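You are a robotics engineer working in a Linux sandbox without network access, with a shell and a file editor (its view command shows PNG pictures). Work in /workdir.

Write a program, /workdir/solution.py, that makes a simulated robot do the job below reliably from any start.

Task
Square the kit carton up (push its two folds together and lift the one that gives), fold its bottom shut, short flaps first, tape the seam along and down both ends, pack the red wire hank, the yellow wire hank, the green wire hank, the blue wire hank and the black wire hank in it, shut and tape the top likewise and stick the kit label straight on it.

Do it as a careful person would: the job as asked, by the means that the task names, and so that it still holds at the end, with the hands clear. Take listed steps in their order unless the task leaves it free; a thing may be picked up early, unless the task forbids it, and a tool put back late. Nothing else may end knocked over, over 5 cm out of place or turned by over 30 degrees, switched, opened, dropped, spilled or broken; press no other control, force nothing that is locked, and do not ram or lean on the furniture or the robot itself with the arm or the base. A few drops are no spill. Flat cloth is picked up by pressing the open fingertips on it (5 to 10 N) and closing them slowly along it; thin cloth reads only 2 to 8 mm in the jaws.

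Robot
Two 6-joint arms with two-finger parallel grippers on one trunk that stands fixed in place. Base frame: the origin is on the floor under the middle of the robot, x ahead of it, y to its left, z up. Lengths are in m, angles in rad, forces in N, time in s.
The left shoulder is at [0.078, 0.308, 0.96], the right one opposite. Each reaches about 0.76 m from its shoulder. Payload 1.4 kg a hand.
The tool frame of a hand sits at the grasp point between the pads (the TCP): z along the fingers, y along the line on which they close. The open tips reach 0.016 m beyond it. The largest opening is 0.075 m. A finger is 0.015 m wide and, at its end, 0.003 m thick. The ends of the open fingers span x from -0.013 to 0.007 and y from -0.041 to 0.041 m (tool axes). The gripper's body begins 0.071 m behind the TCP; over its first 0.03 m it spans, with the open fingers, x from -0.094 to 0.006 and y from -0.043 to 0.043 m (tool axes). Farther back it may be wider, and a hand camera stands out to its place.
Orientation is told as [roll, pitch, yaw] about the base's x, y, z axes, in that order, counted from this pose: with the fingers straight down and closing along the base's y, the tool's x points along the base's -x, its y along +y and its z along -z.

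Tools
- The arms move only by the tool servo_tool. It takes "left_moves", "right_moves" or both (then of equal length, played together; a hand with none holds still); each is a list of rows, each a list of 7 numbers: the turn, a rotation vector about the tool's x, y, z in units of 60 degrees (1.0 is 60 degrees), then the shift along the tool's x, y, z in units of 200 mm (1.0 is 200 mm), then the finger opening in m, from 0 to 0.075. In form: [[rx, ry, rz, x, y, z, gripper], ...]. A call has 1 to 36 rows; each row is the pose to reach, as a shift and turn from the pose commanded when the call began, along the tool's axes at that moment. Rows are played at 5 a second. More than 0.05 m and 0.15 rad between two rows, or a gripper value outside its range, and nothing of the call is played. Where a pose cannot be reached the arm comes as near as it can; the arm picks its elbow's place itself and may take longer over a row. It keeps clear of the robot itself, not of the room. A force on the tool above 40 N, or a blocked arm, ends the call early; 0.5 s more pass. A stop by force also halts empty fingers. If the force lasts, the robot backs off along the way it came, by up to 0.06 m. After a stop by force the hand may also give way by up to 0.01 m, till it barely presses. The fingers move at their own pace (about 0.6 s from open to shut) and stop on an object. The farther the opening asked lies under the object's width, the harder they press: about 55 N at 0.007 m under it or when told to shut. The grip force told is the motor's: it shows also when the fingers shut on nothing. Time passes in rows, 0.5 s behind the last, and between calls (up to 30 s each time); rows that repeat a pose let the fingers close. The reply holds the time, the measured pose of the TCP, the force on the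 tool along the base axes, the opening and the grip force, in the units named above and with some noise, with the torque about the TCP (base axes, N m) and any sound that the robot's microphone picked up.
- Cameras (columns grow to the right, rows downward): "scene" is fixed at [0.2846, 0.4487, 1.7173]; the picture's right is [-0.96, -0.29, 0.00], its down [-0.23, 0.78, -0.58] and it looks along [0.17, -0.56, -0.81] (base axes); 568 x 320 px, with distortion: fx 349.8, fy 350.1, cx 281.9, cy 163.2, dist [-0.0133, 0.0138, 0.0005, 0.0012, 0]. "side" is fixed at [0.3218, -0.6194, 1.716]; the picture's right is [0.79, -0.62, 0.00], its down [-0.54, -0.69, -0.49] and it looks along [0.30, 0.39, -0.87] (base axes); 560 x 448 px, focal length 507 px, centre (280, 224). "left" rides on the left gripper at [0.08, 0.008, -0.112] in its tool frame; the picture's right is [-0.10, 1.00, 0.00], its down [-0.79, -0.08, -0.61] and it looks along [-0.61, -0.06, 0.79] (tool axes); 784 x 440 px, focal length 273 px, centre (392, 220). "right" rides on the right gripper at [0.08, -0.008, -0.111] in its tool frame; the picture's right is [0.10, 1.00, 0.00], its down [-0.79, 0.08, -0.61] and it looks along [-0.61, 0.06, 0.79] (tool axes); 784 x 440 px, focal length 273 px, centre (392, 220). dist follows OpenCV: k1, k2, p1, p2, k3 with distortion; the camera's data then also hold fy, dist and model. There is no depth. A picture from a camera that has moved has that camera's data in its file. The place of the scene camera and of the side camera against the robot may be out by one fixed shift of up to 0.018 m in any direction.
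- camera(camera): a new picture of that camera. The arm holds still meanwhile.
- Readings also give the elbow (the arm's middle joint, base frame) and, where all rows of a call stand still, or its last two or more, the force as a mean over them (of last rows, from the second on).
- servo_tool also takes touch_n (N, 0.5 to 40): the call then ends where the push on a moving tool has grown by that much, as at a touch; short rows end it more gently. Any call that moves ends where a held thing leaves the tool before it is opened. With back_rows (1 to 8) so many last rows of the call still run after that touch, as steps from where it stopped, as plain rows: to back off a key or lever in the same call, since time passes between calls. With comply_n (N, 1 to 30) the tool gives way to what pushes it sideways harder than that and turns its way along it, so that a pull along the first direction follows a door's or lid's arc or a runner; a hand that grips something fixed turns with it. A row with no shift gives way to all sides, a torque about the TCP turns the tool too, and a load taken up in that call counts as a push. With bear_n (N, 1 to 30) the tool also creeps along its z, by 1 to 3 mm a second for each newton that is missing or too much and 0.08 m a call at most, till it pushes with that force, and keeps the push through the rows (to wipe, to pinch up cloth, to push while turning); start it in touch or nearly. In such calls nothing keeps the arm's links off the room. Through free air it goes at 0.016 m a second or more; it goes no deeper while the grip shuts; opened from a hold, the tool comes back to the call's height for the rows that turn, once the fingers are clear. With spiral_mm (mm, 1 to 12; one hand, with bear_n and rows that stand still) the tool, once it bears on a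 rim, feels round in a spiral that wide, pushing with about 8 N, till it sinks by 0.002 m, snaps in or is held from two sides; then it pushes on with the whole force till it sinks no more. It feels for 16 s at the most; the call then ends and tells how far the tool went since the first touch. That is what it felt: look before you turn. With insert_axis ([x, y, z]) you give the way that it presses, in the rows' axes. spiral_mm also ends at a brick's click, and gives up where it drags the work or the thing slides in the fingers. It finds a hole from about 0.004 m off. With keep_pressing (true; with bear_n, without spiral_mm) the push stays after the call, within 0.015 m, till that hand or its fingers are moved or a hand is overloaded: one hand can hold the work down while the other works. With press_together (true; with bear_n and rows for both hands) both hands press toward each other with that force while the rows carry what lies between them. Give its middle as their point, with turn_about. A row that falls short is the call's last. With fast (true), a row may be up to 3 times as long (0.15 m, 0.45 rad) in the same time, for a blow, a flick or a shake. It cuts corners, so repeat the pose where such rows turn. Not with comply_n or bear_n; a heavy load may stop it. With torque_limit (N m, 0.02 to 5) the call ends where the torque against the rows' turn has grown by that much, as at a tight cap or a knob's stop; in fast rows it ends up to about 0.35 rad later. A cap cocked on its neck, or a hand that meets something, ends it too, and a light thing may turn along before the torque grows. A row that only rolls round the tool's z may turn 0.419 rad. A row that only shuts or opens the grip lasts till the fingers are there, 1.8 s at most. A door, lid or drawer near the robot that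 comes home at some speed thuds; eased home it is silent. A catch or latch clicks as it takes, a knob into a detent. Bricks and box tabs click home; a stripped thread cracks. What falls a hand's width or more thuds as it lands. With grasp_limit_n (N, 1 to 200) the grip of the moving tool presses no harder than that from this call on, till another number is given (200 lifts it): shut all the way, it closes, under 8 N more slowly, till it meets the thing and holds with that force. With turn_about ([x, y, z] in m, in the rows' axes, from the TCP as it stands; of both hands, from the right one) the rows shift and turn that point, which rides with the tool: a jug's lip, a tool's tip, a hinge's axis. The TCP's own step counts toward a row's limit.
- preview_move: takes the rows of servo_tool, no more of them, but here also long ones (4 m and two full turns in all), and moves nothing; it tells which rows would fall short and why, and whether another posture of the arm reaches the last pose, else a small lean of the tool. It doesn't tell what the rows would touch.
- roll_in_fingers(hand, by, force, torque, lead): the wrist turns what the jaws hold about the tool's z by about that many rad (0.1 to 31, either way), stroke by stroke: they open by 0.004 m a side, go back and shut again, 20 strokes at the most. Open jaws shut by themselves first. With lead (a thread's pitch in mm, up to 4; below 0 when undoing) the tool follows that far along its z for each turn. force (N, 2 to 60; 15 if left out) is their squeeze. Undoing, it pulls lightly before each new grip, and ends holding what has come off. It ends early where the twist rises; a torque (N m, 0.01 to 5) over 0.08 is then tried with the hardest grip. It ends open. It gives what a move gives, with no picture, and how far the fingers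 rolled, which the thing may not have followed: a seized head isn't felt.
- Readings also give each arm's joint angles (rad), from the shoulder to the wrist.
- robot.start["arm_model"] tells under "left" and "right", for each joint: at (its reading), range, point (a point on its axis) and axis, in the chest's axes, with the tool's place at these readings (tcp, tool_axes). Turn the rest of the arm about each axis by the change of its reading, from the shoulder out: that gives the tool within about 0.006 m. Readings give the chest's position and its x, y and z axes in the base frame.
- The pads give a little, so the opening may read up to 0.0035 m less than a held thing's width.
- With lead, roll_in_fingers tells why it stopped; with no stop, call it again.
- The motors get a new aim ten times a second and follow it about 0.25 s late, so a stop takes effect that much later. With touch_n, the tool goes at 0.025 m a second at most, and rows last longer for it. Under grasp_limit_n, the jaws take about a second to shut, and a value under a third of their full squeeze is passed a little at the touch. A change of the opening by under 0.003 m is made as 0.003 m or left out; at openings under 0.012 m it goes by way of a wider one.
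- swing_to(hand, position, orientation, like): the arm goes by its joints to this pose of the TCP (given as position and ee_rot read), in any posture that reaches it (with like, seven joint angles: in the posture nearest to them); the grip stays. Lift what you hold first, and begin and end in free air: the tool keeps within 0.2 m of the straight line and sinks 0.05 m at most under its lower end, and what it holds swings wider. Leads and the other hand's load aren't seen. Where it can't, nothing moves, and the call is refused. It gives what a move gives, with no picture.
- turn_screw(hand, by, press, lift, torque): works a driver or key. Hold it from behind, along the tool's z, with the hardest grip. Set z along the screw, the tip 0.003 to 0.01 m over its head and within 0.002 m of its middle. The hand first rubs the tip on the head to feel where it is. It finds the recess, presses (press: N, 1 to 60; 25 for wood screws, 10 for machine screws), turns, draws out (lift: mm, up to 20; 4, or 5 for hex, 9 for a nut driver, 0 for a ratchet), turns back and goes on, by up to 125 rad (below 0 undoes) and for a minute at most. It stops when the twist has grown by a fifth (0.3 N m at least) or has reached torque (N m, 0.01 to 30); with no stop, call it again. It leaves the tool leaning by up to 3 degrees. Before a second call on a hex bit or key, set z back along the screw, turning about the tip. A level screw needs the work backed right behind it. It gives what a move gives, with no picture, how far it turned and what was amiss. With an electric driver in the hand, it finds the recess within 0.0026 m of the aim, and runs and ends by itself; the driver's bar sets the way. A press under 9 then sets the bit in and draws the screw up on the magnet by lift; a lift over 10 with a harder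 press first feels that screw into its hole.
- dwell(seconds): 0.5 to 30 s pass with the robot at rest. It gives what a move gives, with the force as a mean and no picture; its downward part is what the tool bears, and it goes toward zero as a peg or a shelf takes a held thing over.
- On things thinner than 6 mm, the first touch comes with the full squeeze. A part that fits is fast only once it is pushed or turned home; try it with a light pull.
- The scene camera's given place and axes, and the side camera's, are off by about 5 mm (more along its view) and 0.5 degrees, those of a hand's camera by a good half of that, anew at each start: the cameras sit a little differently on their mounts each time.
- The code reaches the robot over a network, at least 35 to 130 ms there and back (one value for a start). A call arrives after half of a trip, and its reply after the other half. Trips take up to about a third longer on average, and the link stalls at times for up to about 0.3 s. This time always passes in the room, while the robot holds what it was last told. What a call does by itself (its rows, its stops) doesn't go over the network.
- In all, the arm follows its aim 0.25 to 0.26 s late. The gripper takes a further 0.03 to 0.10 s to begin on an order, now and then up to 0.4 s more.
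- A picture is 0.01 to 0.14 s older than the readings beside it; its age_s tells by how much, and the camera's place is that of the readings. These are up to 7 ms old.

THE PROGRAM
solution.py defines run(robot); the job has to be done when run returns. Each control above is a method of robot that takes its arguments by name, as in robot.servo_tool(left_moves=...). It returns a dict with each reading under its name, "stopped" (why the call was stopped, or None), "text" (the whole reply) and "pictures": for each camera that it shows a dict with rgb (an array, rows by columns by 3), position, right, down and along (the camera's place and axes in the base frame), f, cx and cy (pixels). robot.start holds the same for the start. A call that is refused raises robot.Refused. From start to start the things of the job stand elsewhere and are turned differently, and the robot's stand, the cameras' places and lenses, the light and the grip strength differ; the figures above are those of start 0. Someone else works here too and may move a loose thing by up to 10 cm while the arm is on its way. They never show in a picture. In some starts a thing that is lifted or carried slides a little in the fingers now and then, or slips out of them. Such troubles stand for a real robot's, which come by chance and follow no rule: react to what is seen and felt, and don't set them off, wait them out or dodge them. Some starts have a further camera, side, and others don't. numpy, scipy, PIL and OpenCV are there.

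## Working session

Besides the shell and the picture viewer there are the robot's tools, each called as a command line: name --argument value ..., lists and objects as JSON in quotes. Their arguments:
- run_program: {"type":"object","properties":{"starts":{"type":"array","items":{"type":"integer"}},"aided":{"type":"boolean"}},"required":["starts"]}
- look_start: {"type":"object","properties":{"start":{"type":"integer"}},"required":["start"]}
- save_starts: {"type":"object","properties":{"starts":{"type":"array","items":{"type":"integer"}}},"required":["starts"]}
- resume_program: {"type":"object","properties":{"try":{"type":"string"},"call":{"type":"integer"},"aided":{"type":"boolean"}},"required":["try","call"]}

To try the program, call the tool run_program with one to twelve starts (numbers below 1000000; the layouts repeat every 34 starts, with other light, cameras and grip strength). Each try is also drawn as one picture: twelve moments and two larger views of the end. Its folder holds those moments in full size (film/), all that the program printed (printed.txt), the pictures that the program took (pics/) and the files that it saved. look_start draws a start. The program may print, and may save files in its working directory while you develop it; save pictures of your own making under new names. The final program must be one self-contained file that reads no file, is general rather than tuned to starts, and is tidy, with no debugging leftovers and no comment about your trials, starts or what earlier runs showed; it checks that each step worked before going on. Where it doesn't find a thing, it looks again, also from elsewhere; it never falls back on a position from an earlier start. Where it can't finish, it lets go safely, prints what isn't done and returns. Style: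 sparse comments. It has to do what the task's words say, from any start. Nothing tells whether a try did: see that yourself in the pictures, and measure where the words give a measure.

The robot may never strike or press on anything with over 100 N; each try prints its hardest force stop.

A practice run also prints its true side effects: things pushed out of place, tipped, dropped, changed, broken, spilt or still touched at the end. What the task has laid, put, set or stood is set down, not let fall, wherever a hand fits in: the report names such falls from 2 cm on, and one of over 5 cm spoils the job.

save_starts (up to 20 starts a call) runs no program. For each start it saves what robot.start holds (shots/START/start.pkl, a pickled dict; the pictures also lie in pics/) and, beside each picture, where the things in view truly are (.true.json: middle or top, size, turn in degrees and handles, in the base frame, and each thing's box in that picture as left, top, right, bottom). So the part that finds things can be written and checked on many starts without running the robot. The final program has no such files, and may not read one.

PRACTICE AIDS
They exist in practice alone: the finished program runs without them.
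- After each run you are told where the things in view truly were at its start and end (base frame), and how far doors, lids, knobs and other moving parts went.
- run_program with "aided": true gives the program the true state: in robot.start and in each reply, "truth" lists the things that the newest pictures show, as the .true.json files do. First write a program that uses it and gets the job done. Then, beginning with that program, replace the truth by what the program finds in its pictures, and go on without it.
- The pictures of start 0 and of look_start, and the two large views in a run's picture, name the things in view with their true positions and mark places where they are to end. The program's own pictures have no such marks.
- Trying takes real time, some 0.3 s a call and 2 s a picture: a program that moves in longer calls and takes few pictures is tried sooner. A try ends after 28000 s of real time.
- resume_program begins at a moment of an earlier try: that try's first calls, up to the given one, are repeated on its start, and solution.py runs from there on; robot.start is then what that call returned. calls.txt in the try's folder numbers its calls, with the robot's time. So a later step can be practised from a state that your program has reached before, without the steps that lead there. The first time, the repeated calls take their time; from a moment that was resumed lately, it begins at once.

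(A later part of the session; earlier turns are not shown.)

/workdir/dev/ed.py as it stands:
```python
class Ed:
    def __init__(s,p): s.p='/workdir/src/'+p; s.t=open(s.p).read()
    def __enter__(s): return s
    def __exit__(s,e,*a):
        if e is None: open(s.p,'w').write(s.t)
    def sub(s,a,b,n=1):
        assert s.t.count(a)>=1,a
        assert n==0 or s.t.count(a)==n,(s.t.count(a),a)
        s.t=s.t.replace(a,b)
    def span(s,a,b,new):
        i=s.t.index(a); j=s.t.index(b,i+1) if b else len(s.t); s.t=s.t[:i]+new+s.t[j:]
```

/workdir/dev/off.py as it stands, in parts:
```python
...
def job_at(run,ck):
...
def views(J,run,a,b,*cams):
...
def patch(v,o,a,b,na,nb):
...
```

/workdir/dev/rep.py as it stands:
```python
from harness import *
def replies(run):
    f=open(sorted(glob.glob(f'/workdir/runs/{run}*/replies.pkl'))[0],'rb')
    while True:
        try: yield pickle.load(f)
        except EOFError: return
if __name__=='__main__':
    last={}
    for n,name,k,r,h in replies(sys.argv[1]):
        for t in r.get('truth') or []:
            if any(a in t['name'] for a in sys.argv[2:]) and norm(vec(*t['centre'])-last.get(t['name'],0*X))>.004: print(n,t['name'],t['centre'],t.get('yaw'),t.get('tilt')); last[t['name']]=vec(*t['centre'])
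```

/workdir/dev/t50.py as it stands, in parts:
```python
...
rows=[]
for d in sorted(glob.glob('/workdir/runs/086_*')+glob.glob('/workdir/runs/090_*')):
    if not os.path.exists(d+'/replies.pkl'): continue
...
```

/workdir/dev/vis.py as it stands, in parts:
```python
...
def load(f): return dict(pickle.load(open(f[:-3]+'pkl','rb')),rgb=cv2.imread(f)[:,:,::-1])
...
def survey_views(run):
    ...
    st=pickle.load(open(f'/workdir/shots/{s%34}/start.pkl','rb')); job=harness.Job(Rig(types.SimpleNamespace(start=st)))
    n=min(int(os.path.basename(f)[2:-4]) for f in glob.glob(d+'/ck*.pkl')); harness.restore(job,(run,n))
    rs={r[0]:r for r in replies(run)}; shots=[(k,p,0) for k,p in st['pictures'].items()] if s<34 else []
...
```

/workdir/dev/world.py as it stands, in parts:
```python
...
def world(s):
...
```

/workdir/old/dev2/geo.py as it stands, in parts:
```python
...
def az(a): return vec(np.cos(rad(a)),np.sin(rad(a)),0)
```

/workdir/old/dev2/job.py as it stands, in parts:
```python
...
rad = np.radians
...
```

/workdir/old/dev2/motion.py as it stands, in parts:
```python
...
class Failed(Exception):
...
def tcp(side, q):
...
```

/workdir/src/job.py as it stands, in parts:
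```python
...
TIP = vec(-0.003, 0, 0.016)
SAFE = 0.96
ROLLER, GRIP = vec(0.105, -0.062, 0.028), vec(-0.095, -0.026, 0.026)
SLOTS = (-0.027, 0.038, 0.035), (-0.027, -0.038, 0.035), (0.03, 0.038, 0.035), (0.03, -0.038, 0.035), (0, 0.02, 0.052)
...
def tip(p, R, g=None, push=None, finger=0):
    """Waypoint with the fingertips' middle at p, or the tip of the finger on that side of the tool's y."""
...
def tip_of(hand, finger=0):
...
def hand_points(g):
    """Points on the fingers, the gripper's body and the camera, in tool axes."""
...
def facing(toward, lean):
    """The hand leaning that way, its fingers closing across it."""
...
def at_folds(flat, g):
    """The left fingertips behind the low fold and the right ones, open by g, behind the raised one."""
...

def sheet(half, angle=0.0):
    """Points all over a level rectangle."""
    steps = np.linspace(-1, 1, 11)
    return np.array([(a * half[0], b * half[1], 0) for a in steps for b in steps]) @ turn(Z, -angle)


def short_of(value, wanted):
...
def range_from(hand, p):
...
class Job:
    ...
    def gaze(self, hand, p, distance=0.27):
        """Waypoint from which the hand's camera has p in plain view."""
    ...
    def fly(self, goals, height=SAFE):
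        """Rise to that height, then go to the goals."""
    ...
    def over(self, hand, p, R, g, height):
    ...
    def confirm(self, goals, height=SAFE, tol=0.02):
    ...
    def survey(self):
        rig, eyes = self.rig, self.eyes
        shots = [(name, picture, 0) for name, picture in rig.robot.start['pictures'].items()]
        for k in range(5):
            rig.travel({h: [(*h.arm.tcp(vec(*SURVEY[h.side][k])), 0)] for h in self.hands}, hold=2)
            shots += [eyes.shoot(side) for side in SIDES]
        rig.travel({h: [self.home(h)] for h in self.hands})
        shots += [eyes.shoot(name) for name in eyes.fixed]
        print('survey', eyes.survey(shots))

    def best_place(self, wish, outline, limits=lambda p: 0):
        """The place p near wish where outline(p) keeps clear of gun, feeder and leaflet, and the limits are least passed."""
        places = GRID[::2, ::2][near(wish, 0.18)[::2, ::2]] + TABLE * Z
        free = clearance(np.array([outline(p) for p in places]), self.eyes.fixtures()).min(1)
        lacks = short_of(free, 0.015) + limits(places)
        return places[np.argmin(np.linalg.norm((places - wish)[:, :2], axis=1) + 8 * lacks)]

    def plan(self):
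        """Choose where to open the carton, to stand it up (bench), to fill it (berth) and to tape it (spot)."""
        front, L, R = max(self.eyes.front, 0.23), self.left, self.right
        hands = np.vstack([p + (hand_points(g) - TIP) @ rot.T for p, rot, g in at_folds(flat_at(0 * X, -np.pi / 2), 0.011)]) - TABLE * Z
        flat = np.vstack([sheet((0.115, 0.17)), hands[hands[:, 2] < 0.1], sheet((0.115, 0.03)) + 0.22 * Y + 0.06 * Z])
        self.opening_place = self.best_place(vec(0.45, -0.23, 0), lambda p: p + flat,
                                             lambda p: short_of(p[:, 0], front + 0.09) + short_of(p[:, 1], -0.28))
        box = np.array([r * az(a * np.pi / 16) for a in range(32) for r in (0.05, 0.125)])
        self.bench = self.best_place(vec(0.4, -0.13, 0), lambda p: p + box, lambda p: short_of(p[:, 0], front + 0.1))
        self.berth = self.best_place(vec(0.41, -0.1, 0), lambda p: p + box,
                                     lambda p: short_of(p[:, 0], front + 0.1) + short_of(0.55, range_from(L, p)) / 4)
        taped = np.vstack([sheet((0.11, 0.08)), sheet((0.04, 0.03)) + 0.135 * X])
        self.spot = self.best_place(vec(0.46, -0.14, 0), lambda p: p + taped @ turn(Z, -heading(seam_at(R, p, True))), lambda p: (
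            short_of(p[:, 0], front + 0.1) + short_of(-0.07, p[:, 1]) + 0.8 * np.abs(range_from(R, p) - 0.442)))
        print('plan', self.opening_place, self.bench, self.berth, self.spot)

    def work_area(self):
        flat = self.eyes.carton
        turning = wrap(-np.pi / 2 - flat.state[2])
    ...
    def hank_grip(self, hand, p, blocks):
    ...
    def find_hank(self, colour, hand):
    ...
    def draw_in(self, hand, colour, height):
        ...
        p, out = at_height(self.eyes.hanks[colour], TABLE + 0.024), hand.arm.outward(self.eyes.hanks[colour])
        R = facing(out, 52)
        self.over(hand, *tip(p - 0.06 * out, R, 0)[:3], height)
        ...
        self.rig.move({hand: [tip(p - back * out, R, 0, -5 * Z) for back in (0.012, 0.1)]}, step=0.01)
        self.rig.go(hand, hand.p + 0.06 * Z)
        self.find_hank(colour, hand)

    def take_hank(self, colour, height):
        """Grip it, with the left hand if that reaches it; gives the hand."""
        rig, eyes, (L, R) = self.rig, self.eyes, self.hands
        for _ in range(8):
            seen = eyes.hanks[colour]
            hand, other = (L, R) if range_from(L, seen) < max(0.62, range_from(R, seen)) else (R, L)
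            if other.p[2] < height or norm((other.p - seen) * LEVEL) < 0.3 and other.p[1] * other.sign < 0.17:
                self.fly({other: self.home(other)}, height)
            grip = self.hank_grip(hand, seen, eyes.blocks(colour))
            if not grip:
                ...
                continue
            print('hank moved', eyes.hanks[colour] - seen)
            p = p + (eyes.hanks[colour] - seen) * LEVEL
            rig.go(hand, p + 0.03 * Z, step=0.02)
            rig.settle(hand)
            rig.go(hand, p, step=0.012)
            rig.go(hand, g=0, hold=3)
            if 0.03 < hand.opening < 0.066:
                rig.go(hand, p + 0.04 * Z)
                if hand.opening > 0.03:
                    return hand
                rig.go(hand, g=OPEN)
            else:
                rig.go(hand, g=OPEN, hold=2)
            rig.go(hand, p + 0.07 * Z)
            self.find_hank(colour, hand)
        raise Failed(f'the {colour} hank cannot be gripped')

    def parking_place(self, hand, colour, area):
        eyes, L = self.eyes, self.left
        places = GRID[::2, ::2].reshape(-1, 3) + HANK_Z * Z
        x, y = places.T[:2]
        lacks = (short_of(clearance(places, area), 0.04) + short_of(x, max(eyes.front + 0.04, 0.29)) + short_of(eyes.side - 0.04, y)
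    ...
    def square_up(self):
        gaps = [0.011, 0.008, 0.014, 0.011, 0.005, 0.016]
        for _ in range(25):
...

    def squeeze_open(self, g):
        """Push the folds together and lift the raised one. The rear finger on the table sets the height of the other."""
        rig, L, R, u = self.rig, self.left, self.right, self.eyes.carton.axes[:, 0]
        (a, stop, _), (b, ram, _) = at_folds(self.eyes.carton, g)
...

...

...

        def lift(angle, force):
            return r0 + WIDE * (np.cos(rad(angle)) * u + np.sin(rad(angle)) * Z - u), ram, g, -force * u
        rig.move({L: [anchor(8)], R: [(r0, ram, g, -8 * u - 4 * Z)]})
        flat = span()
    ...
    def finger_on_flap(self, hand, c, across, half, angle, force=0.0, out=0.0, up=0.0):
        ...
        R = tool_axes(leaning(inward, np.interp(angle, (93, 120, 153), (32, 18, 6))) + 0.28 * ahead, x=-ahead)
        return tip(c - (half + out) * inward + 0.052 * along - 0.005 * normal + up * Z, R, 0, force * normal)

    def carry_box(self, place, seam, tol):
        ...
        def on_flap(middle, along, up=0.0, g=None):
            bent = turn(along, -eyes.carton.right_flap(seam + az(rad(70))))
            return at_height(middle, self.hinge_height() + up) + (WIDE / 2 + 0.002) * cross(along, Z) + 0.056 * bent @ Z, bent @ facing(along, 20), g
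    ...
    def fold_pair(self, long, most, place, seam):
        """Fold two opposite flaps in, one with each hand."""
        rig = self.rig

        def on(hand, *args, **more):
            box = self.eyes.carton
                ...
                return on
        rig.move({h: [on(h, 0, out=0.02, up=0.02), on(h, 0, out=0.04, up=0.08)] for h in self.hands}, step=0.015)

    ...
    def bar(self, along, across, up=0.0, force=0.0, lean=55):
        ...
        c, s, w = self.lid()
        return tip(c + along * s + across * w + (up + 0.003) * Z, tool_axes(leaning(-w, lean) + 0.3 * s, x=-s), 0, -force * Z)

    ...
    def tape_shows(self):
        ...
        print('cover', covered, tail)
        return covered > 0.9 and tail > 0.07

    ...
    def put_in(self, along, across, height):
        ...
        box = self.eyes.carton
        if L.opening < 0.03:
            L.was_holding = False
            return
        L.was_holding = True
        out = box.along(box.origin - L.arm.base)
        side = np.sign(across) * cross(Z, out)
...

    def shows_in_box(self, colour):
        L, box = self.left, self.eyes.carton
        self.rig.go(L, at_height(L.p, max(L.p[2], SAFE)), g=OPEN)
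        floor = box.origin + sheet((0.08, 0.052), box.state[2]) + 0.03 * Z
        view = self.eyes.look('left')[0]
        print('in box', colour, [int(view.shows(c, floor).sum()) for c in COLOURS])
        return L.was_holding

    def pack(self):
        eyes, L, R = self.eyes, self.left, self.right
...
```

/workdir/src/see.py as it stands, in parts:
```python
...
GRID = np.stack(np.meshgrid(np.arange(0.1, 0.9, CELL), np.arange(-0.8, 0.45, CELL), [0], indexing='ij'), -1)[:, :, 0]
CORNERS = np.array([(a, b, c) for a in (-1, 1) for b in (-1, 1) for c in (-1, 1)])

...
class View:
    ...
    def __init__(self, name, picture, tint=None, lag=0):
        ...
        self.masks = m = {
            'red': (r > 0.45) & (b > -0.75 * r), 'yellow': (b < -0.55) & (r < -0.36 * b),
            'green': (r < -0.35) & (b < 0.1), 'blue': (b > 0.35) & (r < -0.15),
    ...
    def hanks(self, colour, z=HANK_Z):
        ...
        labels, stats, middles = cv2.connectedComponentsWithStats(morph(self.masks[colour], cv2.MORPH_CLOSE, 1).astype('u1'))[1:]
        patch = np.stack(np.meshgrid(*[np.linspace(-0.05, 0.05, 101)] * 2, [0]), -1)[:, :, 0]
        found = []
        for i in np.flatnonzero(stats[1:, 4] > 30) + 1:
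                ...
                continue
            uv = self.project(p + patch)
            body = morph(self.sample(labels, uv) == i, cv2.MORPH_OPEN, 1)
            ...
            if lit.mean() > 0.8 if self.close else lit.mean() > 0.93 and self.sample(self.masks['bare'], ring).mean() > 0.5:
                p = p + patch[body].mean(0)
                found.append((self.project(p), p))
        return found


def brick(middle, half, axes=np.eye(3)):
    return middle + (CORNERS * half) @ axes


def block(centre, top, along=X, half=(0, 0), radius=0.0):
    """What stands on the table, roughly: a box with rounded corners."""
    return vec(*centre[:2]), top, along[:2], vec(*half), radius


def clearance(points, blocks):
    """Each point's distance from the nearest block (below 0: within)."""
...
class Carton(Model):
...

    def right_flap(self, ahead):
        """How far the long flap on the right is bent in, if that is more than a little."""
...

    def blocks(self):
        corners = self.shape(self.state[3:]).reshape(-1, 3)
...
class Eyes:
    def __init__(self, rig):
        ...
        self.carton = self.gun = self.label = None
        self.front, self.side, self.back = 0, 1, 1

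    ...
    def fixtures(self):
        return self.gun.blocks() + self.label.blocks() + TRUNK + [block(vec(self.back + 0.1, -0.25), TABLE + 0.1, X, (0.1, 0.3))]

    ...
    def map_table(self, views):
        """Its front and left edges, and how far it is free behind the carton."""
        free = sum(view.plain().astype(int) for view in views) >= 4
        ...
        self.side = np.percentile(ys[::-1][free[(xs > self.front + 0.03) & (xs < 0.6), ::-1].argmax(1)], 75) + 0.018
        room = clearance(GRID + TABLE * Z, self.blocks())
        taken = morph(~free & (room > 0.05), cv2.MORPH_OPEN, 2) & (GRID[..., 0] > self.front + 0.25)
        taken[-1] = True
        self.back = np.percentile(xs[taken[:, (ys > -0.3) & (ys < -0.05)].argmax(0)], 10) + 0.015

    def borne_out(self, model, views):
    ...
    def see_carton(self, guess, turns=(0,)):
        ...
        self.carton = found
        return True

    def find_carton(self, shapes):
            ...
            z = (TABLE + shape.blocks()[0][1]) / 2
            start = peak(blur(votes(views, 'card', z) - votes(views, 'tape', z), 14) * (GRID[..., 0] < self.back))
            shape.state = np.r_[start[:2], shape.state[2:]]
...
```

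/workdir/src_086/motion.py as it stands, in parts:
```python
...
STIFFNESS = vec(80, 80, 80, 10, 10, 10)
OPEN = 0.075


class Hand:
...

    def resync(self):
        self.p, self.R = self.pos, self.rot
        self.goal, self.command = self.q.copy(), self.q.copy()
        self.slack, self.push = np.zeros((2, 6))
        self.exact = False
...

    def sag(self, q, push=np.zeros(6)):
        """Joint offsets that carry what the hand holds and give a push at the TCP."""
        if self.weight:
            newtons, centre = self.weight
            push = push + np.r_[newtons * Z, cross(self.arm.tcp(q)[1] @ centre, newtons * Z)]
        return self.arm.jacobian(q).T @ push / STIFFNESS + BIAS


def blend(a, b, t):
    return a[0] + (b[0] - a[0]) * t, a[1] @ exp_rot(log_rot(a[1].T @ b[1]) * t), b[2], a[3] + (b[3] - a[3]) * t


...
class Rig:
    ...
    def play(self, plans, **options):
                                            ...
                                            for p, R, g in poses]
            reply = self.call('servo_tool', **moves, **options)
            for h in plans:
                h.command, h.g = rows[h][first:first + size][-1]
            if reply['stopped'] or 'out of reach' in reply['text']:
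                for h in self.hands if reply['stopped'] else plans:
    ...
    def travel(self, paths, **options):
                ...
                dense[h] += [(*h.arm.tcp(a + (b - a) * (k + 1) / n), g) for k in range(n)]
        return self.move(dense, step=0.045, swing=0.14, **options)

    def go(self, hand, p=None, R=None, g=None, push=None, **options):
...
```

```bash
cd /workdir && python - <<'E'
import cv2,numpy as np,json
ims=[cv2.imread(f'shots/{s}/pics/000_scene.png') for s in (21,26)]
cv2.imwrite('out/a.png',cv2.resize(np.hstack(ims),None,fx=1.35,fy=1.35,interpolation=cv2.INTER_CUBIC))
for s in (21,26):
    t=json.load(open(f'shots/{s}/pics/000_scene.true.json'))
    t=t if isinstance(t,list) else t.get('things',t)
    print([(a['name'],a.get('centre'),a.get('size')) for a in t if 'centre' in a and 'hank' not in a['name']])
E
```

```text
[('kit carton', [0.354, -0.106, 0.742], [0.2, 0.091, 0.004]), ('kit label', [0.589, 0.215, 0.815], [0.056, 0.09, 0.0]), ('kit carton left bottom flap', [0.275, -0.079, 0.748], None), ('kit carton front bottom flap', [0.273, -0.109, 0.742], None), ('kit carton left wall', [0.353, -0.076, 0.748], None), ('kit carton left top flap', [0.43, -0.072, 0.748], None), ('kit carton front top flap', [0.435, -0.102, 0.742], None), ('kit carton back bottom flap', [0.279, -0.249, 0.751], None), ('kit carton back wall', [0.36, -0.245, 0.751], None), ('kit carton back top flap', [0.441, -0.242, 0.751], None)]
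[('kit carton', [0.434, -0.233, 0.742], [0.2, 0.091, 0.004]), ('kit label', [0.518, 0.059, 0.815], [0.056, 0.09, 0.0]), ('tote', [0.418, 0.597, 0.782], [0.23, 0.32, 0.085]), ('kit carton left bottom flap', [0.352, -0.217, 0.748], None), ('kit carton front bottom flap', [0.354, -0.247, 0.742], None), ('kit carton left wall', [0.428, -0.203, 0.748], None), ('kit carton left top flap', [0.504, -0.189, 0.748], None), ('kit carton front top flap', [0.513, -0.218, 0.742], None), ('kit carton back bottom flap', [0.379, -0.385, 0.751], None), ('kit carton back wall', [0.459, -0.37, 0.751], None)]
```

View /workdir/out/a.png

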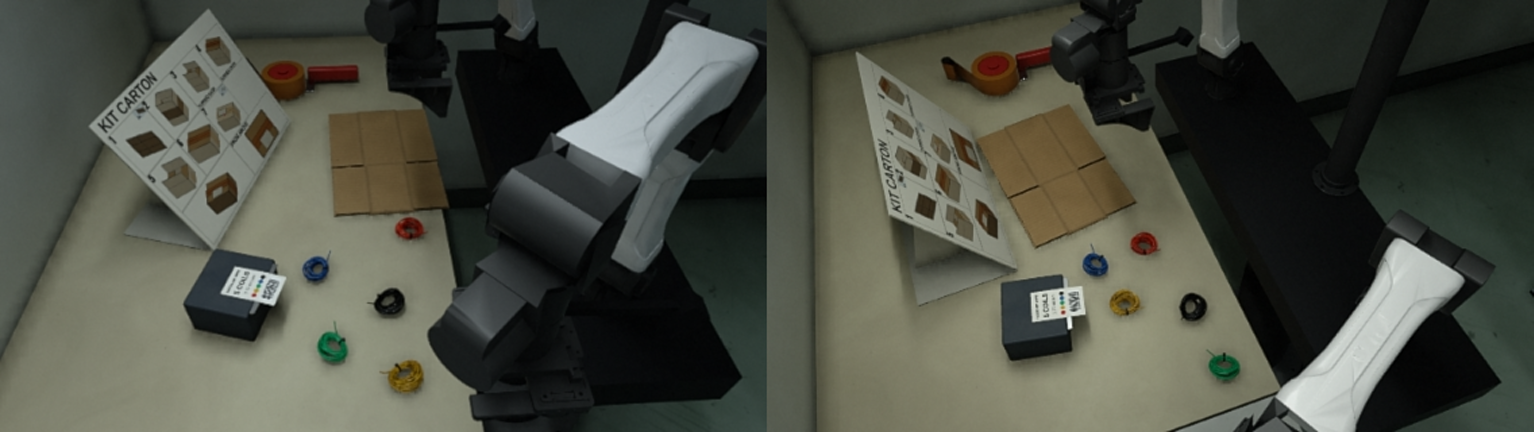

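```bash
cd /workdir/dev && cat > t52.py <<'E'
from world import *
for s in range(34):
    J=world(s); E=J.eyes; L,R=J.hands; o=[]
    for c,p in E.hanks.items():
        a,b=range_from(L,p),range_from(R,p)
        if min(a,b)>.6:
            h=L if a<max(.62,b) else R
            o.append(f'{p[:2]} L{a:.3f} R{b:.3f} '+('ok' if J.hank_grip(h,p,E.blocks(c)) else 'NONE'))
    if o: print(s,*o)
J=world(0); R=J.right; out=az(.5)
for lean in (36,44,48,52,56,60):
    res=[]
    for rot in (facing(out,lean),tool_axes(leaning(out,lean),x=cross(Z,out)),tool_axes(leaning(out,lean),x=-cross(Z,out))):
        rs=[r for r in np.arange(.5,.85,.002) if R.arm.ik(*tip(at_height(R.arm.base+r*out,TABLE+.01),rot)[:2])[1]>.02]
        res.append((max(rs) if rs else 0,(hand_points(0)[42:]-TIP)@rot[2]))
    print(lean,[(round(a,3),round(b.min(),3)) for a,b in res])
E
python t52.py; grep -n "" ../runs/090_start56/log.txt | sed -n '/== clear_hanks/,$p' | grep -v "cam " | cut -d: -f2- | sed 's/\([^0-9]\)0\.\([0-9]\)/\1.\2/g' | cut -c1-150 | grep -A7 draw_in | head -16
```

```text
0 [0.656 0.089] L0.632 R0.712 ok
3 [0.642 0.151] L0.601 R0.736 ok
7 [0.631 0.073] L0.614 R0.682 ok
13 [ 0.66  -0.106] L0.724 R0.631 ok
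20 [ 0.654 -0.028] L0.679 R0.653 ok
22 [ 0.717 -0.043] L0.741 R0.705 NONE
24 [0.681 0.16 ] L0.637 R0.773 ok
29 [ 0.647 -0.008] L0.663 R0.656 ok
36 [(np.float64(0.65), np.float64(0.034)), (np.float64(0.682), np.float64(0.045)), (np.float64(0.682), np.float64(0.045))]
44 [(np.float64(0.682), np.float64(0.013)), (np.float64(0.708), np.float64(0.033)), (np.float64(0.708), np.float64(0.033))]
48 [(np.float64(0.696), np.float64(0.003)), (np.float64(0.72), np.float64(0.026)), (np.float64(0.72), np.float64(0.026))]
52 [(np.float64(0.71), np.float64(-0.008)), (np.float64(0.73), np.float64(0.02)), (np.float64(0.73), np.float64(0.02))]
56 [(np.float64(0.722), np.float64(-0.02)), (np.float64(0.74), np.float64(0.013)), (np.float64(0.74), np.float64(0.013))]
60 [(np.float64(0.732), np.float64(-0.033)), (np.float64(0.746), np.float64(0.006)), (np.float64(0.746), np.float64(0.006))]
#25 t54.8 draw_in:194  R[.591 -.092 .755] F[10. 4. -3.] o.0 e[-12 -2 -17][-1 3 1]  | C[.533, -.174, .742] yaw-117.0 tilt0
#26 t56.4 draw_in:195  R[.606 -.087 .838] F[-0. -1. -5.] o.0 e[3 3 6][0 -1 0]
#29 t58.6 fly:93  R[.646 -.068 .861] F[-13. -6. -1.] o.0 e[-2 -1 -9][0 1 0]
#30 t60.2 land:306  R[.696 -.048 .785] F[-16. -6. 3.] o.0 e[-1 0 -6][0 0 0]
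#31 t62.4 land:309  R[.696 -.048 .764] F[-16. -6. 5.] o.0 e[-1 0 -6][0 1 0]
#32 t63.6 land:309  R[.698 -.047 .764] F[-17. -7. 5.] o.0 e[1 1 -1][0 0 0]
#33 t64.9 land:309  R[.699 -.046 .761] F[-16. -5. 6.] o.0 e[2 2 2][0 0 0]
#34 t66.1 land:309  R[.7 -.046 .758] F[-13. -4. 6.] o.0 e[3 2 3][0 -1 1]
#35 t69.1 draw_in:194  R[.602 -.084 .754] F[11. 4. -4.] o.0 e[-9 -3 -17][-1 2 1]  | C[.531, -.175, .742] yaw-117.0 tilt0
#36 t70.8 draw_in:195  R[.614 -.079 .837] F[0. -1. -5.] o.0 e[3 2 6][0 0 0]
#39 t73.1 fly:93  R[.654 -.063 .861] F[-14. -6. -1.] o.0 e[-3 0 -9][0 1 1]
#40 t74.8 land:306  R[.703 -.043 .784] F[-16. -6. 4.] o.0 e[-2 1 -7][0 1 1]
#41 t77.6 land:309  R[.699 -.045 .758] F[-16. -7. 4.] o.0 e[-6 -1 -11][-1 2 0]
#42 t78.9 land:309  R[.703 -.043 .761] F[-8. -3. 4.] o.0 e[-2 1 -3][0 1 1]
#43 t80.1 land:309  R[.708 -.041 .764] F[-8. -4. 4.] o.0 e[3 3 5][0 -1 1]
#44 t81.3 land:309  R[.709 -.041 .761] F[-8. -4. 5.] o.0 e[4 3 6][0 -1 1]
```

```bash
cd /workdir/dev && cat > t53.py <<'E'
from off import *
# hue of the yellow hank and of tape in logged pictures
rows=[]
for d in sorted(glob.glob('/workdir/runs/090_*')):
    run=d.split('/')[-1]; cks=sorted(int(f.split('ck')[-1][:-4]) for f in glob.glob(d+'/ck*.pkl')); J=job_at(run,cks[0])
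    tr={n:r.get('truth') or [] for n,name,k,r,h in replies(run) if name=='camera'}
    y0=J.eyes.hanks['yellow']; t0=[t for n in sorted(tr)[:14] for t in tr[n] if 'hank' in t['name']]; name=min(t0,key=lambda t:norm(vec(*t['centre'])-y0))['name']
    fs=sorted(tr); a=[];b=[]
    for n in fs[::3]:
        v=views(J,run,n,n)[0]; lg=np.log(blur(v.rgb,.8)+4); bb=lg[...,2]-lg[...,1]-v.tint[1]; ratio=v.redness/np.maximum(-bb,.1)
        m=v.masks['yellow']|v.masks['tape']; k,lab,st,mid=cv2.connectedComponentsWithStats(morph(m,cv2.MORPH_CLOSE,1).astype('u1'))
        hk=[vec(*t['centre']) for t in tr[n] if 'hank' in t['name']]
        for i in np.flatnonzero(st[1:,4]>30)+1:
            p=v.on_level(mid[i],HANK_Z); size=st[i,2:4].max()*v.depth(p)/v.f[0]
            if not .035<size<.12: continue
            is_h=any(norm((p-h)[:2])<.02 and h[2]<TABLE+.03 for h in hk)
            (a if is_h else b).append((np.median(ratio[lab==i]),v.masks['yellow'][lab==i].mean(),np.median(bb[lab==i])))
    a,b=np.array(a).reshape(-1,3),np.array(b).reshape(-1,3)
    print(run,name,'hank',len(a),np.percentile(a[:,0],[50,90,100]).round(2),np.percentile(a[:,1],[0,10,50]).round(2),np.median(a[:,2]).round(2),'other',len(b),np.percentile(b[:,0],[0,10,50]).round(2),np.percentile(b[:,1],[90,100]).round(2),np.median(b[:,2]).round(2))
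E
python t53.py
```

```text
090_start35 wire hank hank 24 [0.29 0.38 0.82] [0.   0.43 0.83] -0.87 other 214 [0.18 0.45 0.68] [0.01 1.  ] -0.68
090_start43 wire hank hank 21 [0.26 0.3  0.32] [0.69 0.82 0.89] -0.94 other 94 [0.45 0.49 0.64] [0.02 0.1 ] -0.67
090_start44 wire hank hank 25 [0.27 0.37 0.41] [0.32 0.47 0.87] -0.81 other 86 [0.36 0.51 0.67] [0.01 0.47] -0.72
090_start46 wire hank hank 11 [0.25 0.31 0.33] [0.64 0.69 0.94] -1.09 other 137 [0.19 0.45 0.68] [0.01 1.  ] -0.69
090_start49 wire hank hank 7 [0.25 0.29 0.33] [0.65 0.82 0.94] -1.0 other 21 [0.58 0.62 0.69] [0. 0.] -0.7
090_start54 wire hank hank 25 [0.27 0.35 0.36] [0.5  0.55 0.94] -0.9 other 143 [-1.36  0.48  0.66] [0.03 0.97] -0.68
090_start55 wire hank hank 21 [0.3  0.38 0.47] [0.   0.41 0.75] -0.83 other 224 [-1.7   0.42  0.58] [0.26 0.97] -0.67
090_start56 wire hank hank 6 [0.27 0.29 0.29] [0.78 0.8  0.86] -0.9 other 18 [0.21 0.22 0.74] [0.95 0.97] -0.68
090_start59 wire hank hank 24 [0.27 0.3  0.32] [0.73 0.75 0.85] -0.89 other 151 [-2.36  0.38  0.63] [0.37 0.93] -0.68
090_start60 wire hank hank 28 [0.27 0.32 0.35] [0.52 0.63 0.88] -0.96 other 126 [0.16 0.42 0.64] [0.06 1.  ] -0.7
090_start64 wire hank hank 18 [0.31 0.42 0.5 ] [0.   0.19 0.79] -0.78 other 218 [0.22 0.47 0.63] [0.05 0.92] -0.7
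090_start66 wire hank hank 18 [0.26 0.29 0.31] [0.7  0.85 0.9 ] -0.8 other 195 [-2.84  0.35  0.57] [0.61 1.  ] -0.68
```

```bash
cd /workdir && grep -h "in box" runs/090*/log.txt | awk '{printf "%s%s%s%s%s%s ", $3,$4,$5,$6,$7,$8; if ($3=="black") print ""}'; n=$(grep -B1 "in box black" runs/090_start46/log.txt | head -1 | cut -d' ' -f1 | tr -d '#'); python - <<E
import re,subprocess
for run in ('090_start46','090_start64'):
    L=open(f'runs/{run}/log.txt').read().split('\n'); print(run,[L[i-1].split()[0] for i,l in enumerate(L) if l.startswith('in box')])
E
```

```text
red[9,0,0,0,0] red[5,0,0,0,0] yellow[10,5,0,0,5] green[6,8,6,0,0] blue[11,9,10,6,9] black[4,9,3,8,15] 
red[12,0,0,0,0] yellow[12,5,0,0,2] green[8,10,9,0,1] blue[10,7,12,7,8] black[5,8,9,9,12] 
red[6,0,0,0,0] yellow[14,1,0,0,5] green[6,6,11,0,0] blue[11,8,11,5,5] black[5,8,3,11,8] 
red[8,0,0,0,0] yellow[12,0,0,0,7] green[9,2,6,0,0] blue[10,6,11,4,8] black[7,7,7,10,9] 
red[7,0,0,0,0] yellow[12,6,0,0,3] green[7,10,7,0,0] blue[9,11,9,7,10] black[3,12,4,9,17] 
red[8,0,0,0,0] yellow[15,4,0,0,6] green[6,10,7,0,0] blue[12,6,11,3,3] black[5,9,5,10,7] 
090_start46 ['#251', '#270', '#291', '#310', '#328']
090_start64 ['#230', '#248', '#267', '#285', '#303']
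```

```bash
cd /workdir && python dev/sheet.py 090_start46 3 0.62 251 270 291 310 328
```

```text
/workdir/runs/090_start46 6
```

View /workdir/out/a.png

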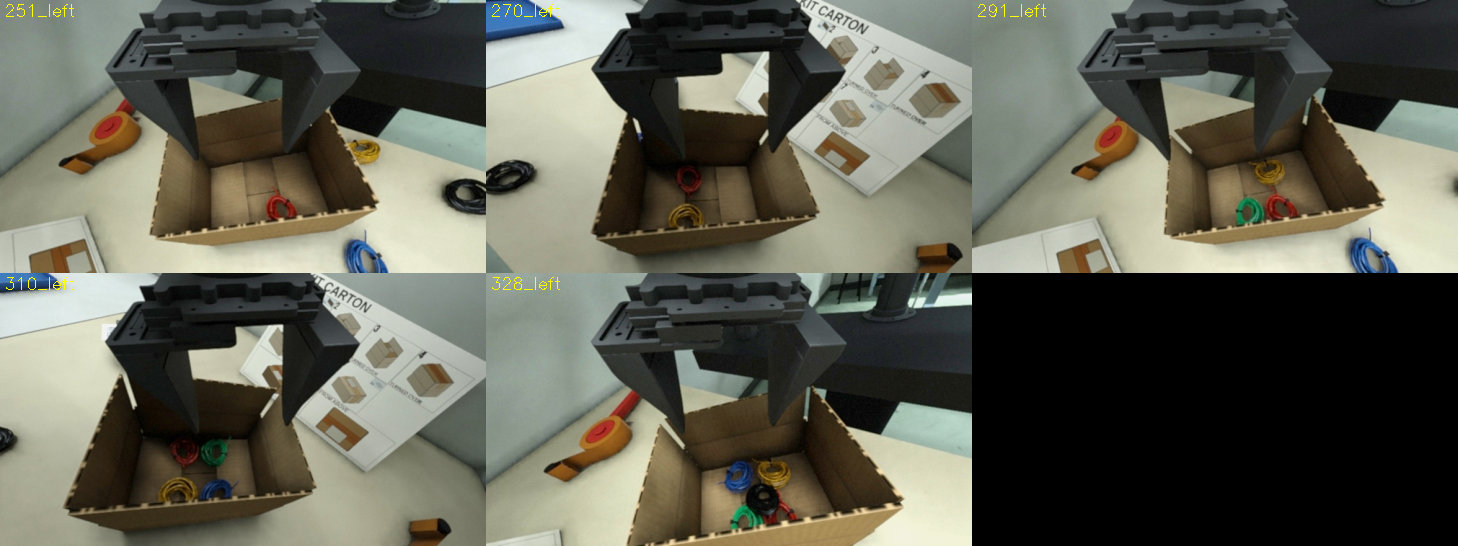

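```bash
cd /workdir/dev && cat > t54.py <<'E'
import sys,glob,re
for d in sorted(sum((glob.glob(f'/workdir/runs/{r}*') for r in sys.argv[1:]),[])):
    try: L=open(d+'/log.txt').read().split('\n')
    except OSError: continue
    o=''
    for i,l in enumerate(L):
        if ' roll:' in l:
            h=re.search(r"heard': '([^']*)",l); snd=''.join(w[0] for w in re.findall('rip|snap|thud',h[1])) if h else ''
            r=[float(x) for x in re.findall(r'-?\d+\.\d*',L[i+1])] if L[i+1].startswith('roller') else [0,0,0]
            e=re.search(r'e\[.*?\]\[(.*?)\]',l)[1].split()
            o+=f' {r[0]*1000:.0f},{r[2]*1000:.0f}/{e[1]}{snd}' if r[0]<-.06 or r[2]<-.03 else f' .{snd}'
        if l.startswith('cover'): print(d.split('/')[-1][1:].replace('_start','.'),o,l[5:]); o=''
E
python t54.py 090 | cut -c1-200
```

```text
90.35  110,-64/1 .r .r .r .rr -85,-3/2r -146,-10/4r -112,-45/1r -112,-85/1r -112,-71/-1s  1.0 0.25714934
90.46  112,-61/0 .r .r .r .rr -86,-5/2rr -144,-7/3 -110,-42/0r -111,-85/1r -112,-74/-1s  1.0 0.2885906
90.46  113,-64/0r .sr .r .r .rr -85,-4/2rr -141,-5/3 -113,-45/1r -114,-85/1rsr -116,-75/0s  1.0 0.28701788
90.54  113,-65/0 .r .r .r .rr -87,-6/2rr -144,-7/3 -111,-38/0r -111,-82/1r -113,-73/-1s  1.0 0.26058066
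90.54  114,-62/-1 .r .r .r .rr -87,-7/3rr -141,-6/4 -111,-44/0r -112,-83/0rsr -112,-76/0s  1.0 0.20557532
90.55  109,-64/1 .r .r .r .rr -86,-6/3rr -147,-16/4r -115,-46/1r -115,-89/2r -113,-69/-1s  1.0 0.30689052
90.59  111,-63/0 .r .r .r .rr -88,-5/2r -146,-11/4r -112,-42/0r -112,-85/1r -114,-74/-1s  1.0 0.2826184
90.60  112,-66/0 .r .rr .r .rr -87,-8/3rr -143,-9/3 -111,-39/0r -110,-84/0 -111,-73/-1s  1.0 0.2942837
90.60  113,-63/-1 .r .r .r .rr -89,-8/3rr -144,-9/4 -112,-43/0r -113,-81/0rsr -115,-75/0s  1.0 0.24305841
90.64  109,-66/1 .r .r .r .rr -87,-6/2rr -144,-7/3 -112,-42/0r -113,-85/1r -114,-73/-1s  1.0 0.23602718
90.64  111,-65/0 .r .r .r .rr -86,-7/2r -142,-6/3r -113,-45/1r -114,-84/1rsr -116,-75/0s  1.0 0.25156865
90.66  112,-65/0 .r .r .r .rr -84,-4/1rr -148,-11/3r -111,-47/1r -112,-86/1r -111,-72/-2s  1.0 0.26416844
90.66  113,-66/0 .r .r .r .rr -75,-2/0rr -146,-9/4r -74,-3/-8 . .  1.0 0.094467506
```

```bash
cd /workdir/dev && cat > t55.py <<'E'
from off import *
# near wall, lid, far wall after each tape pass
ims=[]
for d in sorted(sum((glob.glob(f'/workdir/runs/{r}*') for r in sys.argv[1:]),[])):
    run=d.split('/')[-1]; L=open(d+'/log.txt').read().split('\n')
    for i,l in enumerate(L):
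        if l.startswith('cover') and L[i+1].startswith('CHECK'):
            ck=int(L[i+1].split()[1]); J=job_at(run,ck)
            if J.eyes.carton.rest!='upright': continue
            c,s,w=J.lid(); v=views(J,run,ck-4,ck,'right')[-1]
            im=patch(v,c-.1*s+.075*w+.015*Z,-.15*w,-.125*Z,360,300)
            for k in range(0,100,10): cv2.line(im,(0,int((15+k)*2.4)),(10,int((15+k)*2.4)),(255,255,0),1)
            im=(np.clip(im/np.percentile(im,95),0,1.1)**.7*230).astype('u1'); cv2.putText(im,run,(14,14),0,.5,(255,255,0),1); ims.append(im)
while len(ims)%4: ims.append(ims[0]*0)
cv2.imwrite('/workdir/out/a.png',np.vstack([np.hstack(ims[i:i+4]) for i in range(0,len(ims),4)])[:,:,::-1])
E
python t55.py 090; grep -A3 "rip, snap, rip" ../runs/090_start54/log.txt | cut -c1-200
```

```text
#429 t646.9 roll:615  R[0.235 -0.164 0.922] F[-6. -4. 3.] o0.0218 e[2 -3 -4][-1 0 -1] {'heard': 'rip, snap, rip'}  | RTF=94
roller [-0.112 -0.008 -0.083]
#430 t649.2 roll:615  R[0.265 -0.153 0.951] F[-14. 1. -6.] o0.0218 e[-2 0 1][0 0 1] {'heard': 'snap'}
roller [-0.112  0.007 -0.076]
```

View /workdir/out/a.png

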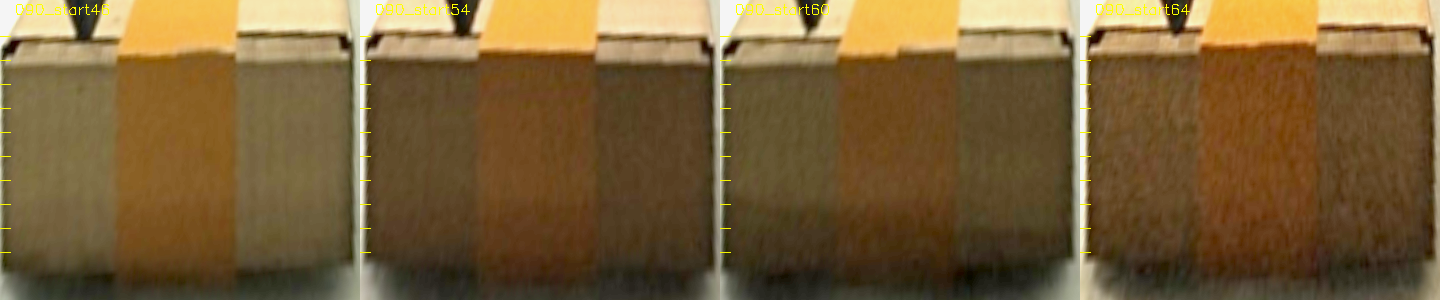

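```bash
cd /workdir && rm -rf src_090 && cp -r src src_090 && cd dev && cat > /tmp/e1.py <<'E'
from ed import Ed
with Ed('motion.py') as e:
    e.span("    def sag(self","\n\ndef blend",'''    def sag(self, q, push=np.zeros(6)):
        """Joint offsets that carry what the hand holds and give a push at the TCP, as far as the arm takes it."""
        J = self.arm.jacobian(q)
        load = push * min(1, DEEPEST / (abs(J[2] @ (J.T @ push / STIFFNESS)) + 1e-9))
        if self.weight:
            newtons, centre = self.weight
            load = load + np.r_[newtons * Z, cross(self.arm.tcp(q)[1] @ centre, newtons * Z)]
        return J.T @ load / STIFFNESS + BIAS
''')
    e.sub("OPEN = 0.075\n","OPEN, DEEPEST = 0.075, 0.088\n")
    e.sub("""            reply = self.call('servo_tool', **moves, **options)
""","""            idle = {h: h.q for h in self.hands if h not in plans}
            reply = self.call('servo_tool', **moves, **options)
""")
    e.span("            if reply['stopped'] or 'out of reach'","        return True","""            if reply['stopped']:
                for h in self.hands:
                    h.resync(idle.get(h))
                return False
            if 'out of reach' in reply['text']:
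                for h in plans:
                    h.resync()
                    self.swing(h, h.pos, h.rot)
                return False
""")
    e.span("    def resync(self):","        self.slack, self.push",'''    def resync(self, command=None):
        """After a stop, the robot's command is the pose at which it stopped."""
        self.p, self.R = self.pos, self.rot
        self.goal, self.command = self.q, self.q if command is None else command
''')
    e.sub("""        return self.move(dense, step=0.045, swing=0.14, **options)
""","""        done = self.move(dense, step=0.045, swing=0.14, **options)
        for h in paths:
            if not h.exact:
                self.swing(h, h.p, h.R)
        return done
""")
with Ed('see.py') as e:
    e.sub("(r < -0.36 * b)","(r < -0.46 * b)")
    e.sub("""        patch = np.stack(np.meshgrid(*[np.linspace(-0.05, 0.05, 101)] * 2, [0]), -1)[:, :, 0]
""","")
    e.sub("uv = self.project(p + patch)","uv = self.project(p + PATCH)")
    e.sub("p = p + patch[body].mean(0)","p = p + PATCH[body].mean(0)")
    e.sub("CORNERS = ","PATCH = np.stack(np.meshgrid(*[np.linspace(-0.055, 0.055, 111)] * 2, [0]), -1)[:, :, 0]\nCORNERS = ")
    e.sub("""        return found


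def brick""",'''        return found

    def wire_end(self, colour, p):
        """The loose end that sticks out of the coil at p, if it shows, as a block."""
        own, reach = self.shows(colour, p + 0.005 * Z + PATCH), np.linalg.norm(PATCH, axis=-1)
        thin = PATCH[own & ~morph(morph(own, cv2.MORPH_OPEN, 3), cv2.MORPH_DILATE, 3) & (reach > 0.034) & (reach < 0.052)]
        if len(thin) < 6:
            return []
        out = unit(thin[agreed(thin, 0.008)].mean(0))
        return [block(p + 0.042 * out, TABLE + 0.02, out, (0.012, 0), -0.008)]


def brick''')
    e.span("    def right_flap(self","    def blocks(self):",'''    def bend(self, side):
        """How far the flap that points up on that side is bent in, if that is more than a little."""
        x, y = side @ self.axes[:, :2]
        angle = self.state[(6 if x > 0 else 4) if abs(x) > abs(y) else 5 if (y < 0) == (self.rest == 'inverted') else 7]
        return angle * (angle > rad(12))

''')
    e.sub("self.front, self.side, self.back = 0, 1, 1","self.front, self.side, self.board = 0, 1, []")
    e.sub("TRUNK + [block(vec(self.back + 0.1, -0.25), TABLE + 0.1, X, (0.1, 0.3))]","TRUNK + self.board")
    e.sub("Its front and left edges, and how far it is free behind the carton.","Its front and left edges, and the line behind the carton up to which it is free.")
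    e.sub("""        room = clearance(GRID + TABLE * Z, self.blocks())
""","""        self.board = []
        room = clearance(GRID + TABLE * Z, self.blocks())
""")
    e.sub("""        self.back = np.percentile(xs[taken[:, (ys > -0.3) & (ys < -0.05)].argmax(0)], 10) + 0.015
""","""        feet = np.c_[xs[taken.argmax(0)], ys + 0.17][np.abs(ys + 0.17) < 0.15]
        back, angle = max((np.percentile(feet @ (1, np.tan(a)), 10), a) for a in rad(np.arange(-20, 21, 4)))
        self.board = [block(vec(back + 0.012, -0.17, 0) + 0.15 * az(angle), TABLE + 0.1, az(angle), (0.15, 0.25))]
""")
    e.sub("* (GRID[..., 0] < self.back))","* (clearance(GRID + TABLE * Z, self.board) > 0))")
with Ed('job.py') as e:
    e.sub("def sheet(half, angle=0.0):","def sheet(half, angle=0.0, count=11):")
    e.sub("steps = np.linspace(-1, 1, 11)","steps = np.linspace(-1, 1, count)")
    e.sub("short_of(p[:, 0], front + 0.1) + short_of(-0.07, p[:, 1])","short_of(p[:, 0], front + 0.1) + short_of(p[:, 0], 0.45) / 3 + short_of(-0.07, p[:, 1])")
    e.span("        R = facing(out, 52)","        self.rig.go(hand, hand.p + 0.06 * Z)",'''        R = tool_axes(leaning(out, 54), x=hand.sign * cross(Z, out))
        self.over(hand, *tip(p - 0.06 * out, R, 0)[:3], height)
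        self.land({hand: (p + 0.01 * out, R, 0)})
        self.rig.move({hand: [tip(p - back * out - 0.006 * Z, R, 0, -2 * Z) for back in (-0.006, 0.08)]}, step=0.01)
''')
    e.sub("""        self.rig.go(hand, hand.p + 0.06 * Z)
        self.find_hank(colour, hand)
""","""        self.rig.go(hand, hand.p + 0.06 * Z)
        self.fly({hand: self.gaze(hand, p - 0.05 * out, 0.22)}, height)
        self.find_hank(colour, hand)
""")
    e.sub("""        for _ in range(8):
            seen = eyes.hanks[colour]
""","""        end = []
        for _ in range(10):
            seen = eyes.hanks[colour]
""")
    e.sub("grip = self.hank_grip(hand, seen, eyes.blocks(colour))","grip = self.hank_grip(hand, seen, eyes.blocks(colour) + end)")
    e.span("            print('hank moved'","        raise Failed(f'the {colour} hank cannot be gripped')","""            print('hank moved', eyes.hanks[colour] - seen)
            p = p + (eyes.hanks[colour] - seen) * LEVEL
            if not end:
                end = eyes.views[hand.side].wire_end(colour, eyes.hanks[colour])
                print('end', end, room(p, rot, OPEN, end))
                if room(p, rot, OPEN, end) < 0.016:
                    continue
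            rig.go(hand, p + 0.03 * Z, step=0.02)
            rig.settle(hand)
            rig.go(hand, p, step=0.012)
            rig.go(hand, g=0, hold=3)
            if hand.holds_hank():
                rig.go(hand, p + 0.04 * Z)
                if hand.holds_hank():
                    return hand
                rig.go(hand, p + 0.01 * Z)
            rig.go(hand, g=OPEN, hold=2)
            rig.go(hand, p + 0.07 * Z)
            self.find_hank(colour, hand)
            end = []
""".replace('hand.holds_hank()','hand.opening > THINNEST'))
    e.sub("SAFE = 0.96\n","SAFE, THINNEST = 0.96, 0.012\n")
    e.sub("gaps = [0.011, 0.008, 0.014, 0.011, 0.005, 0.016]","gaps = [0.011, 0.014, 0.011, 0.008, 0.016, 0.005]")
    e.span("        rig, L, R, u = self.rig, self.left, self.right, self.eyes.carton.axes[:, 0]","        def lift(angle, force):","""        rig, L, R, (u, v) = self.rig, self.left, self.right, self.eyes.carton.axes.T[:2]
        (a, stop, _), (b, ram, _) = at_folds(self.eyes.carton, g)
        steep = turn(v, rad(20)) @ stop
        self.land({L: (a, steep, 0), R: (b, ram, g)})
        fold, r0 = tip_of(L), R.pos

        def span():
            return (tip_of(R, 1) - tip_of(L)) @ u
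        for _ in range(8):
            before = span()
            fold = fold + u * ((tip_of(L) - fold) @ u + np.clip(before - 0.335, 0.006, 0.02))
            rig.move({L: [tip(fold, steep, 0, 4 * u - 3 * Z)], R: [(r0, ram, g, -4 * Z)]}, step=0.008)
            if before - span() < 0.003 and span() < 0.348:
                break
        l0, r0, corner = tip(at_height(tip_of(L), fold[2]), stop)[0], at_height(R.pos, r0[2]), tip_of(R, 1)

        def anchor(force):
            return l0, stop, 0, min(force, 18) * u - 6 * Z

""")
    e.sub("""        rig.move({L: [anchor(8)], R: [(r0, ram, g, -8 * u - 4 * Z)]})""","""        rig.move({L: [anchor(2), anchor(8)], R: [(r0, ram, g, -4 * Z), (r0, ram, g, -8 * u - 4 * Z)]}, swing=0.06)""")
    e.sub("+ 0.052 * along","+ 0.054 * along")
    e.sub("-eyes.carton.right_flap(seam + az(rad(70))))","-eyes.carton.bend(cross(eyes.carton.along(seam + az(rad(70))), Z)))")
    e.span("        rig = self.rig\n\n        def on(hand, *args","        rig.move({h: [on(h, 0, out=0.02, up=0.02)","""        rig, eyes = self.rig, self.eyes

        def across():
            return cross(Z, eyes.carton.along()) if long else eyes.carton.along(Y)

        def on(hand, *args, **more):
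            c = at_height(eyes.carton.origin, self.hinge_height() + BOARD * long)
            return self.finger_on_flap(hand, c, across(), (WIDE if long else LONG) / 2, *args, **more)
        for _ in range(4):
            self.carry_box(place, seam, 0.014 if long else 0.035)
            if self.confirm({h: on(h, 0, out=0.04, up=0.08) for h in self.hands}, self.hinge_height() + 0.12):
                break
        rig.move({h: [on(h, 0, out=0.03, up=0.07)] for h in self.hands})
        left_to_do = self.hands
        for _ in range(4):
            rest = {h: np.degrees(eyes.carton.bend(h.sign * across())) for h in left_to_do}
            going = [h for h in left_to_do if rest[h] > max(rest.values()) - 25]
            rig.move({h: [on(h, 0, out=0.02), on(h, max(rest[h] - 10, 0), out=0.02, up=0.0002 * rest[h])] for h in going})
            rig.settle(*going)
            for sweep in np.linspace(1 / 16, 1, 16).reshape(4, 4):
                if going:
                    rig.move({h: [on(h, rest[h] + k * (most - rest[h]), min(k * most / 3, 7.5 if long else 5)) for k in sweep]
                              for h in going}, step=0.012)
                    stalled = [h for h in going if norm(h.pos - h.p) > 0.026]
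                    going = [h for h in going if h not in stalled]
                    if stalled:
                        rig.move({h: [on(h, 0, out=0.02, up=0.01)] for h in stalled}, step=0.015)
            left_to_do = [h for h in left_to_do if h not in going]
            if not left_to_do:
                return on
            for h in going:
                eyes.carton.state[eyes.carton.flap(h.sign * across())] = rad(most)
            eyes.see_carton(eyes.carton)
""")
    e.sub("""        return tip(c + along * s + across * w + (up + 0.003) * Z, tool_axes(leaning(-w, lean) + 0.3 * s, x=-s), 0, -force * Z)""",
"""        slant = np.interp(self.spot[0], (0.42, 0.465), (-0.1, 0.3))
        return tip(c + along * s + across * w + (up + 0.003) * Z, tool_axes(leaning(-w, lean) + slant * s, x=-s), 0, -force * Z)""")
    e.sub("""        if L.opening < 0.03:
            L.was_holding = False
            return
        L.was_holding = True
""","""        if L.opening < THINNEST:
            return
""")
    e.span("    def shows_in_box","    def pack(self):","""    def shows_in_box(self, colour):
        L, box = self.left, self.eyes.carton
        self.rig.move({L: [(at_height(L.p, max(L.p[2], SAFE)), None, OPEN), (at_height(box.origin - 0.025 * L.R[:, 0], SAFE), None, None)]})
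        floor = box.origin + sheet((0.085, 0.055), box.state[2], 41) + 0.025 * Z
        view = self.eyes.look('left')[0]
        print('in box', colour, [round(100 * view.shows(c, floor).mean()) for c in COLOURS])
        return view.shows(colour, floor).mean() > 0.02

""")
    e.sub("tail > 0.07","tail > 0.14")
with Ed('see.py') as e:
    e.span("    def bend(self, side):","    def blocks(self):",'''    def flap(self, side):
        """Where the state holds the flap that points up on that side."""
        x, y = side @ self.axes[:, :2]
        return (6 if x > 0 else 4) if abs(x) > abs(y) else 5 if (y < 0) == (self.rest == 'inverted') else 7

    def bend(self, side):
        """How far that flap is bent in, if it is more than a little."""
        angle = self.state[self.flap(side)]
        return angle * (angle > rad(12))

''')
E
python /tmp/e1.py 2>&1 | tail -3 || true; cd /workdir/dev && PYTHONPATH=. python /tmp/e1.py 2>&1 | tail -3; cat t45.py
```

```text
  File "/tmp/e1.py", line 1, in <module>
    from ed import Ed
ModuleNotFoundError: No module named 'ed'
from off import *
run=sys.argv[1]; s=int(run.split('start')[1])%34
st=pickle.load(open(f'/workdir/shots/{s}/start.pkl','rb')); J=Job(Rig(types.SimpleNamespace(start=st)))
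shots=[]
for f in sorted(glob.glob(f'/workdir/runs/{run}/c[0-9]*.pkl')):
    n,cam=f.split('/')[-1][1:-4].split('_')
    p=pickle.load(open(f,'rb')); p['rgb']=cv2.imread(f[:-3]+'jpg')[:,:,::-1].copy(); shots.append((cam,p,0))
J.eyes.fixed=[c for c,_,_ in shots if c not in SIDES]; J.eyes.fix={n:np.zeros(15 if n in SIDES else 6) for n in [*SIDES,*J.eyes.fixed]}
print(J.eyes.survey(shots)); J.plan()
```

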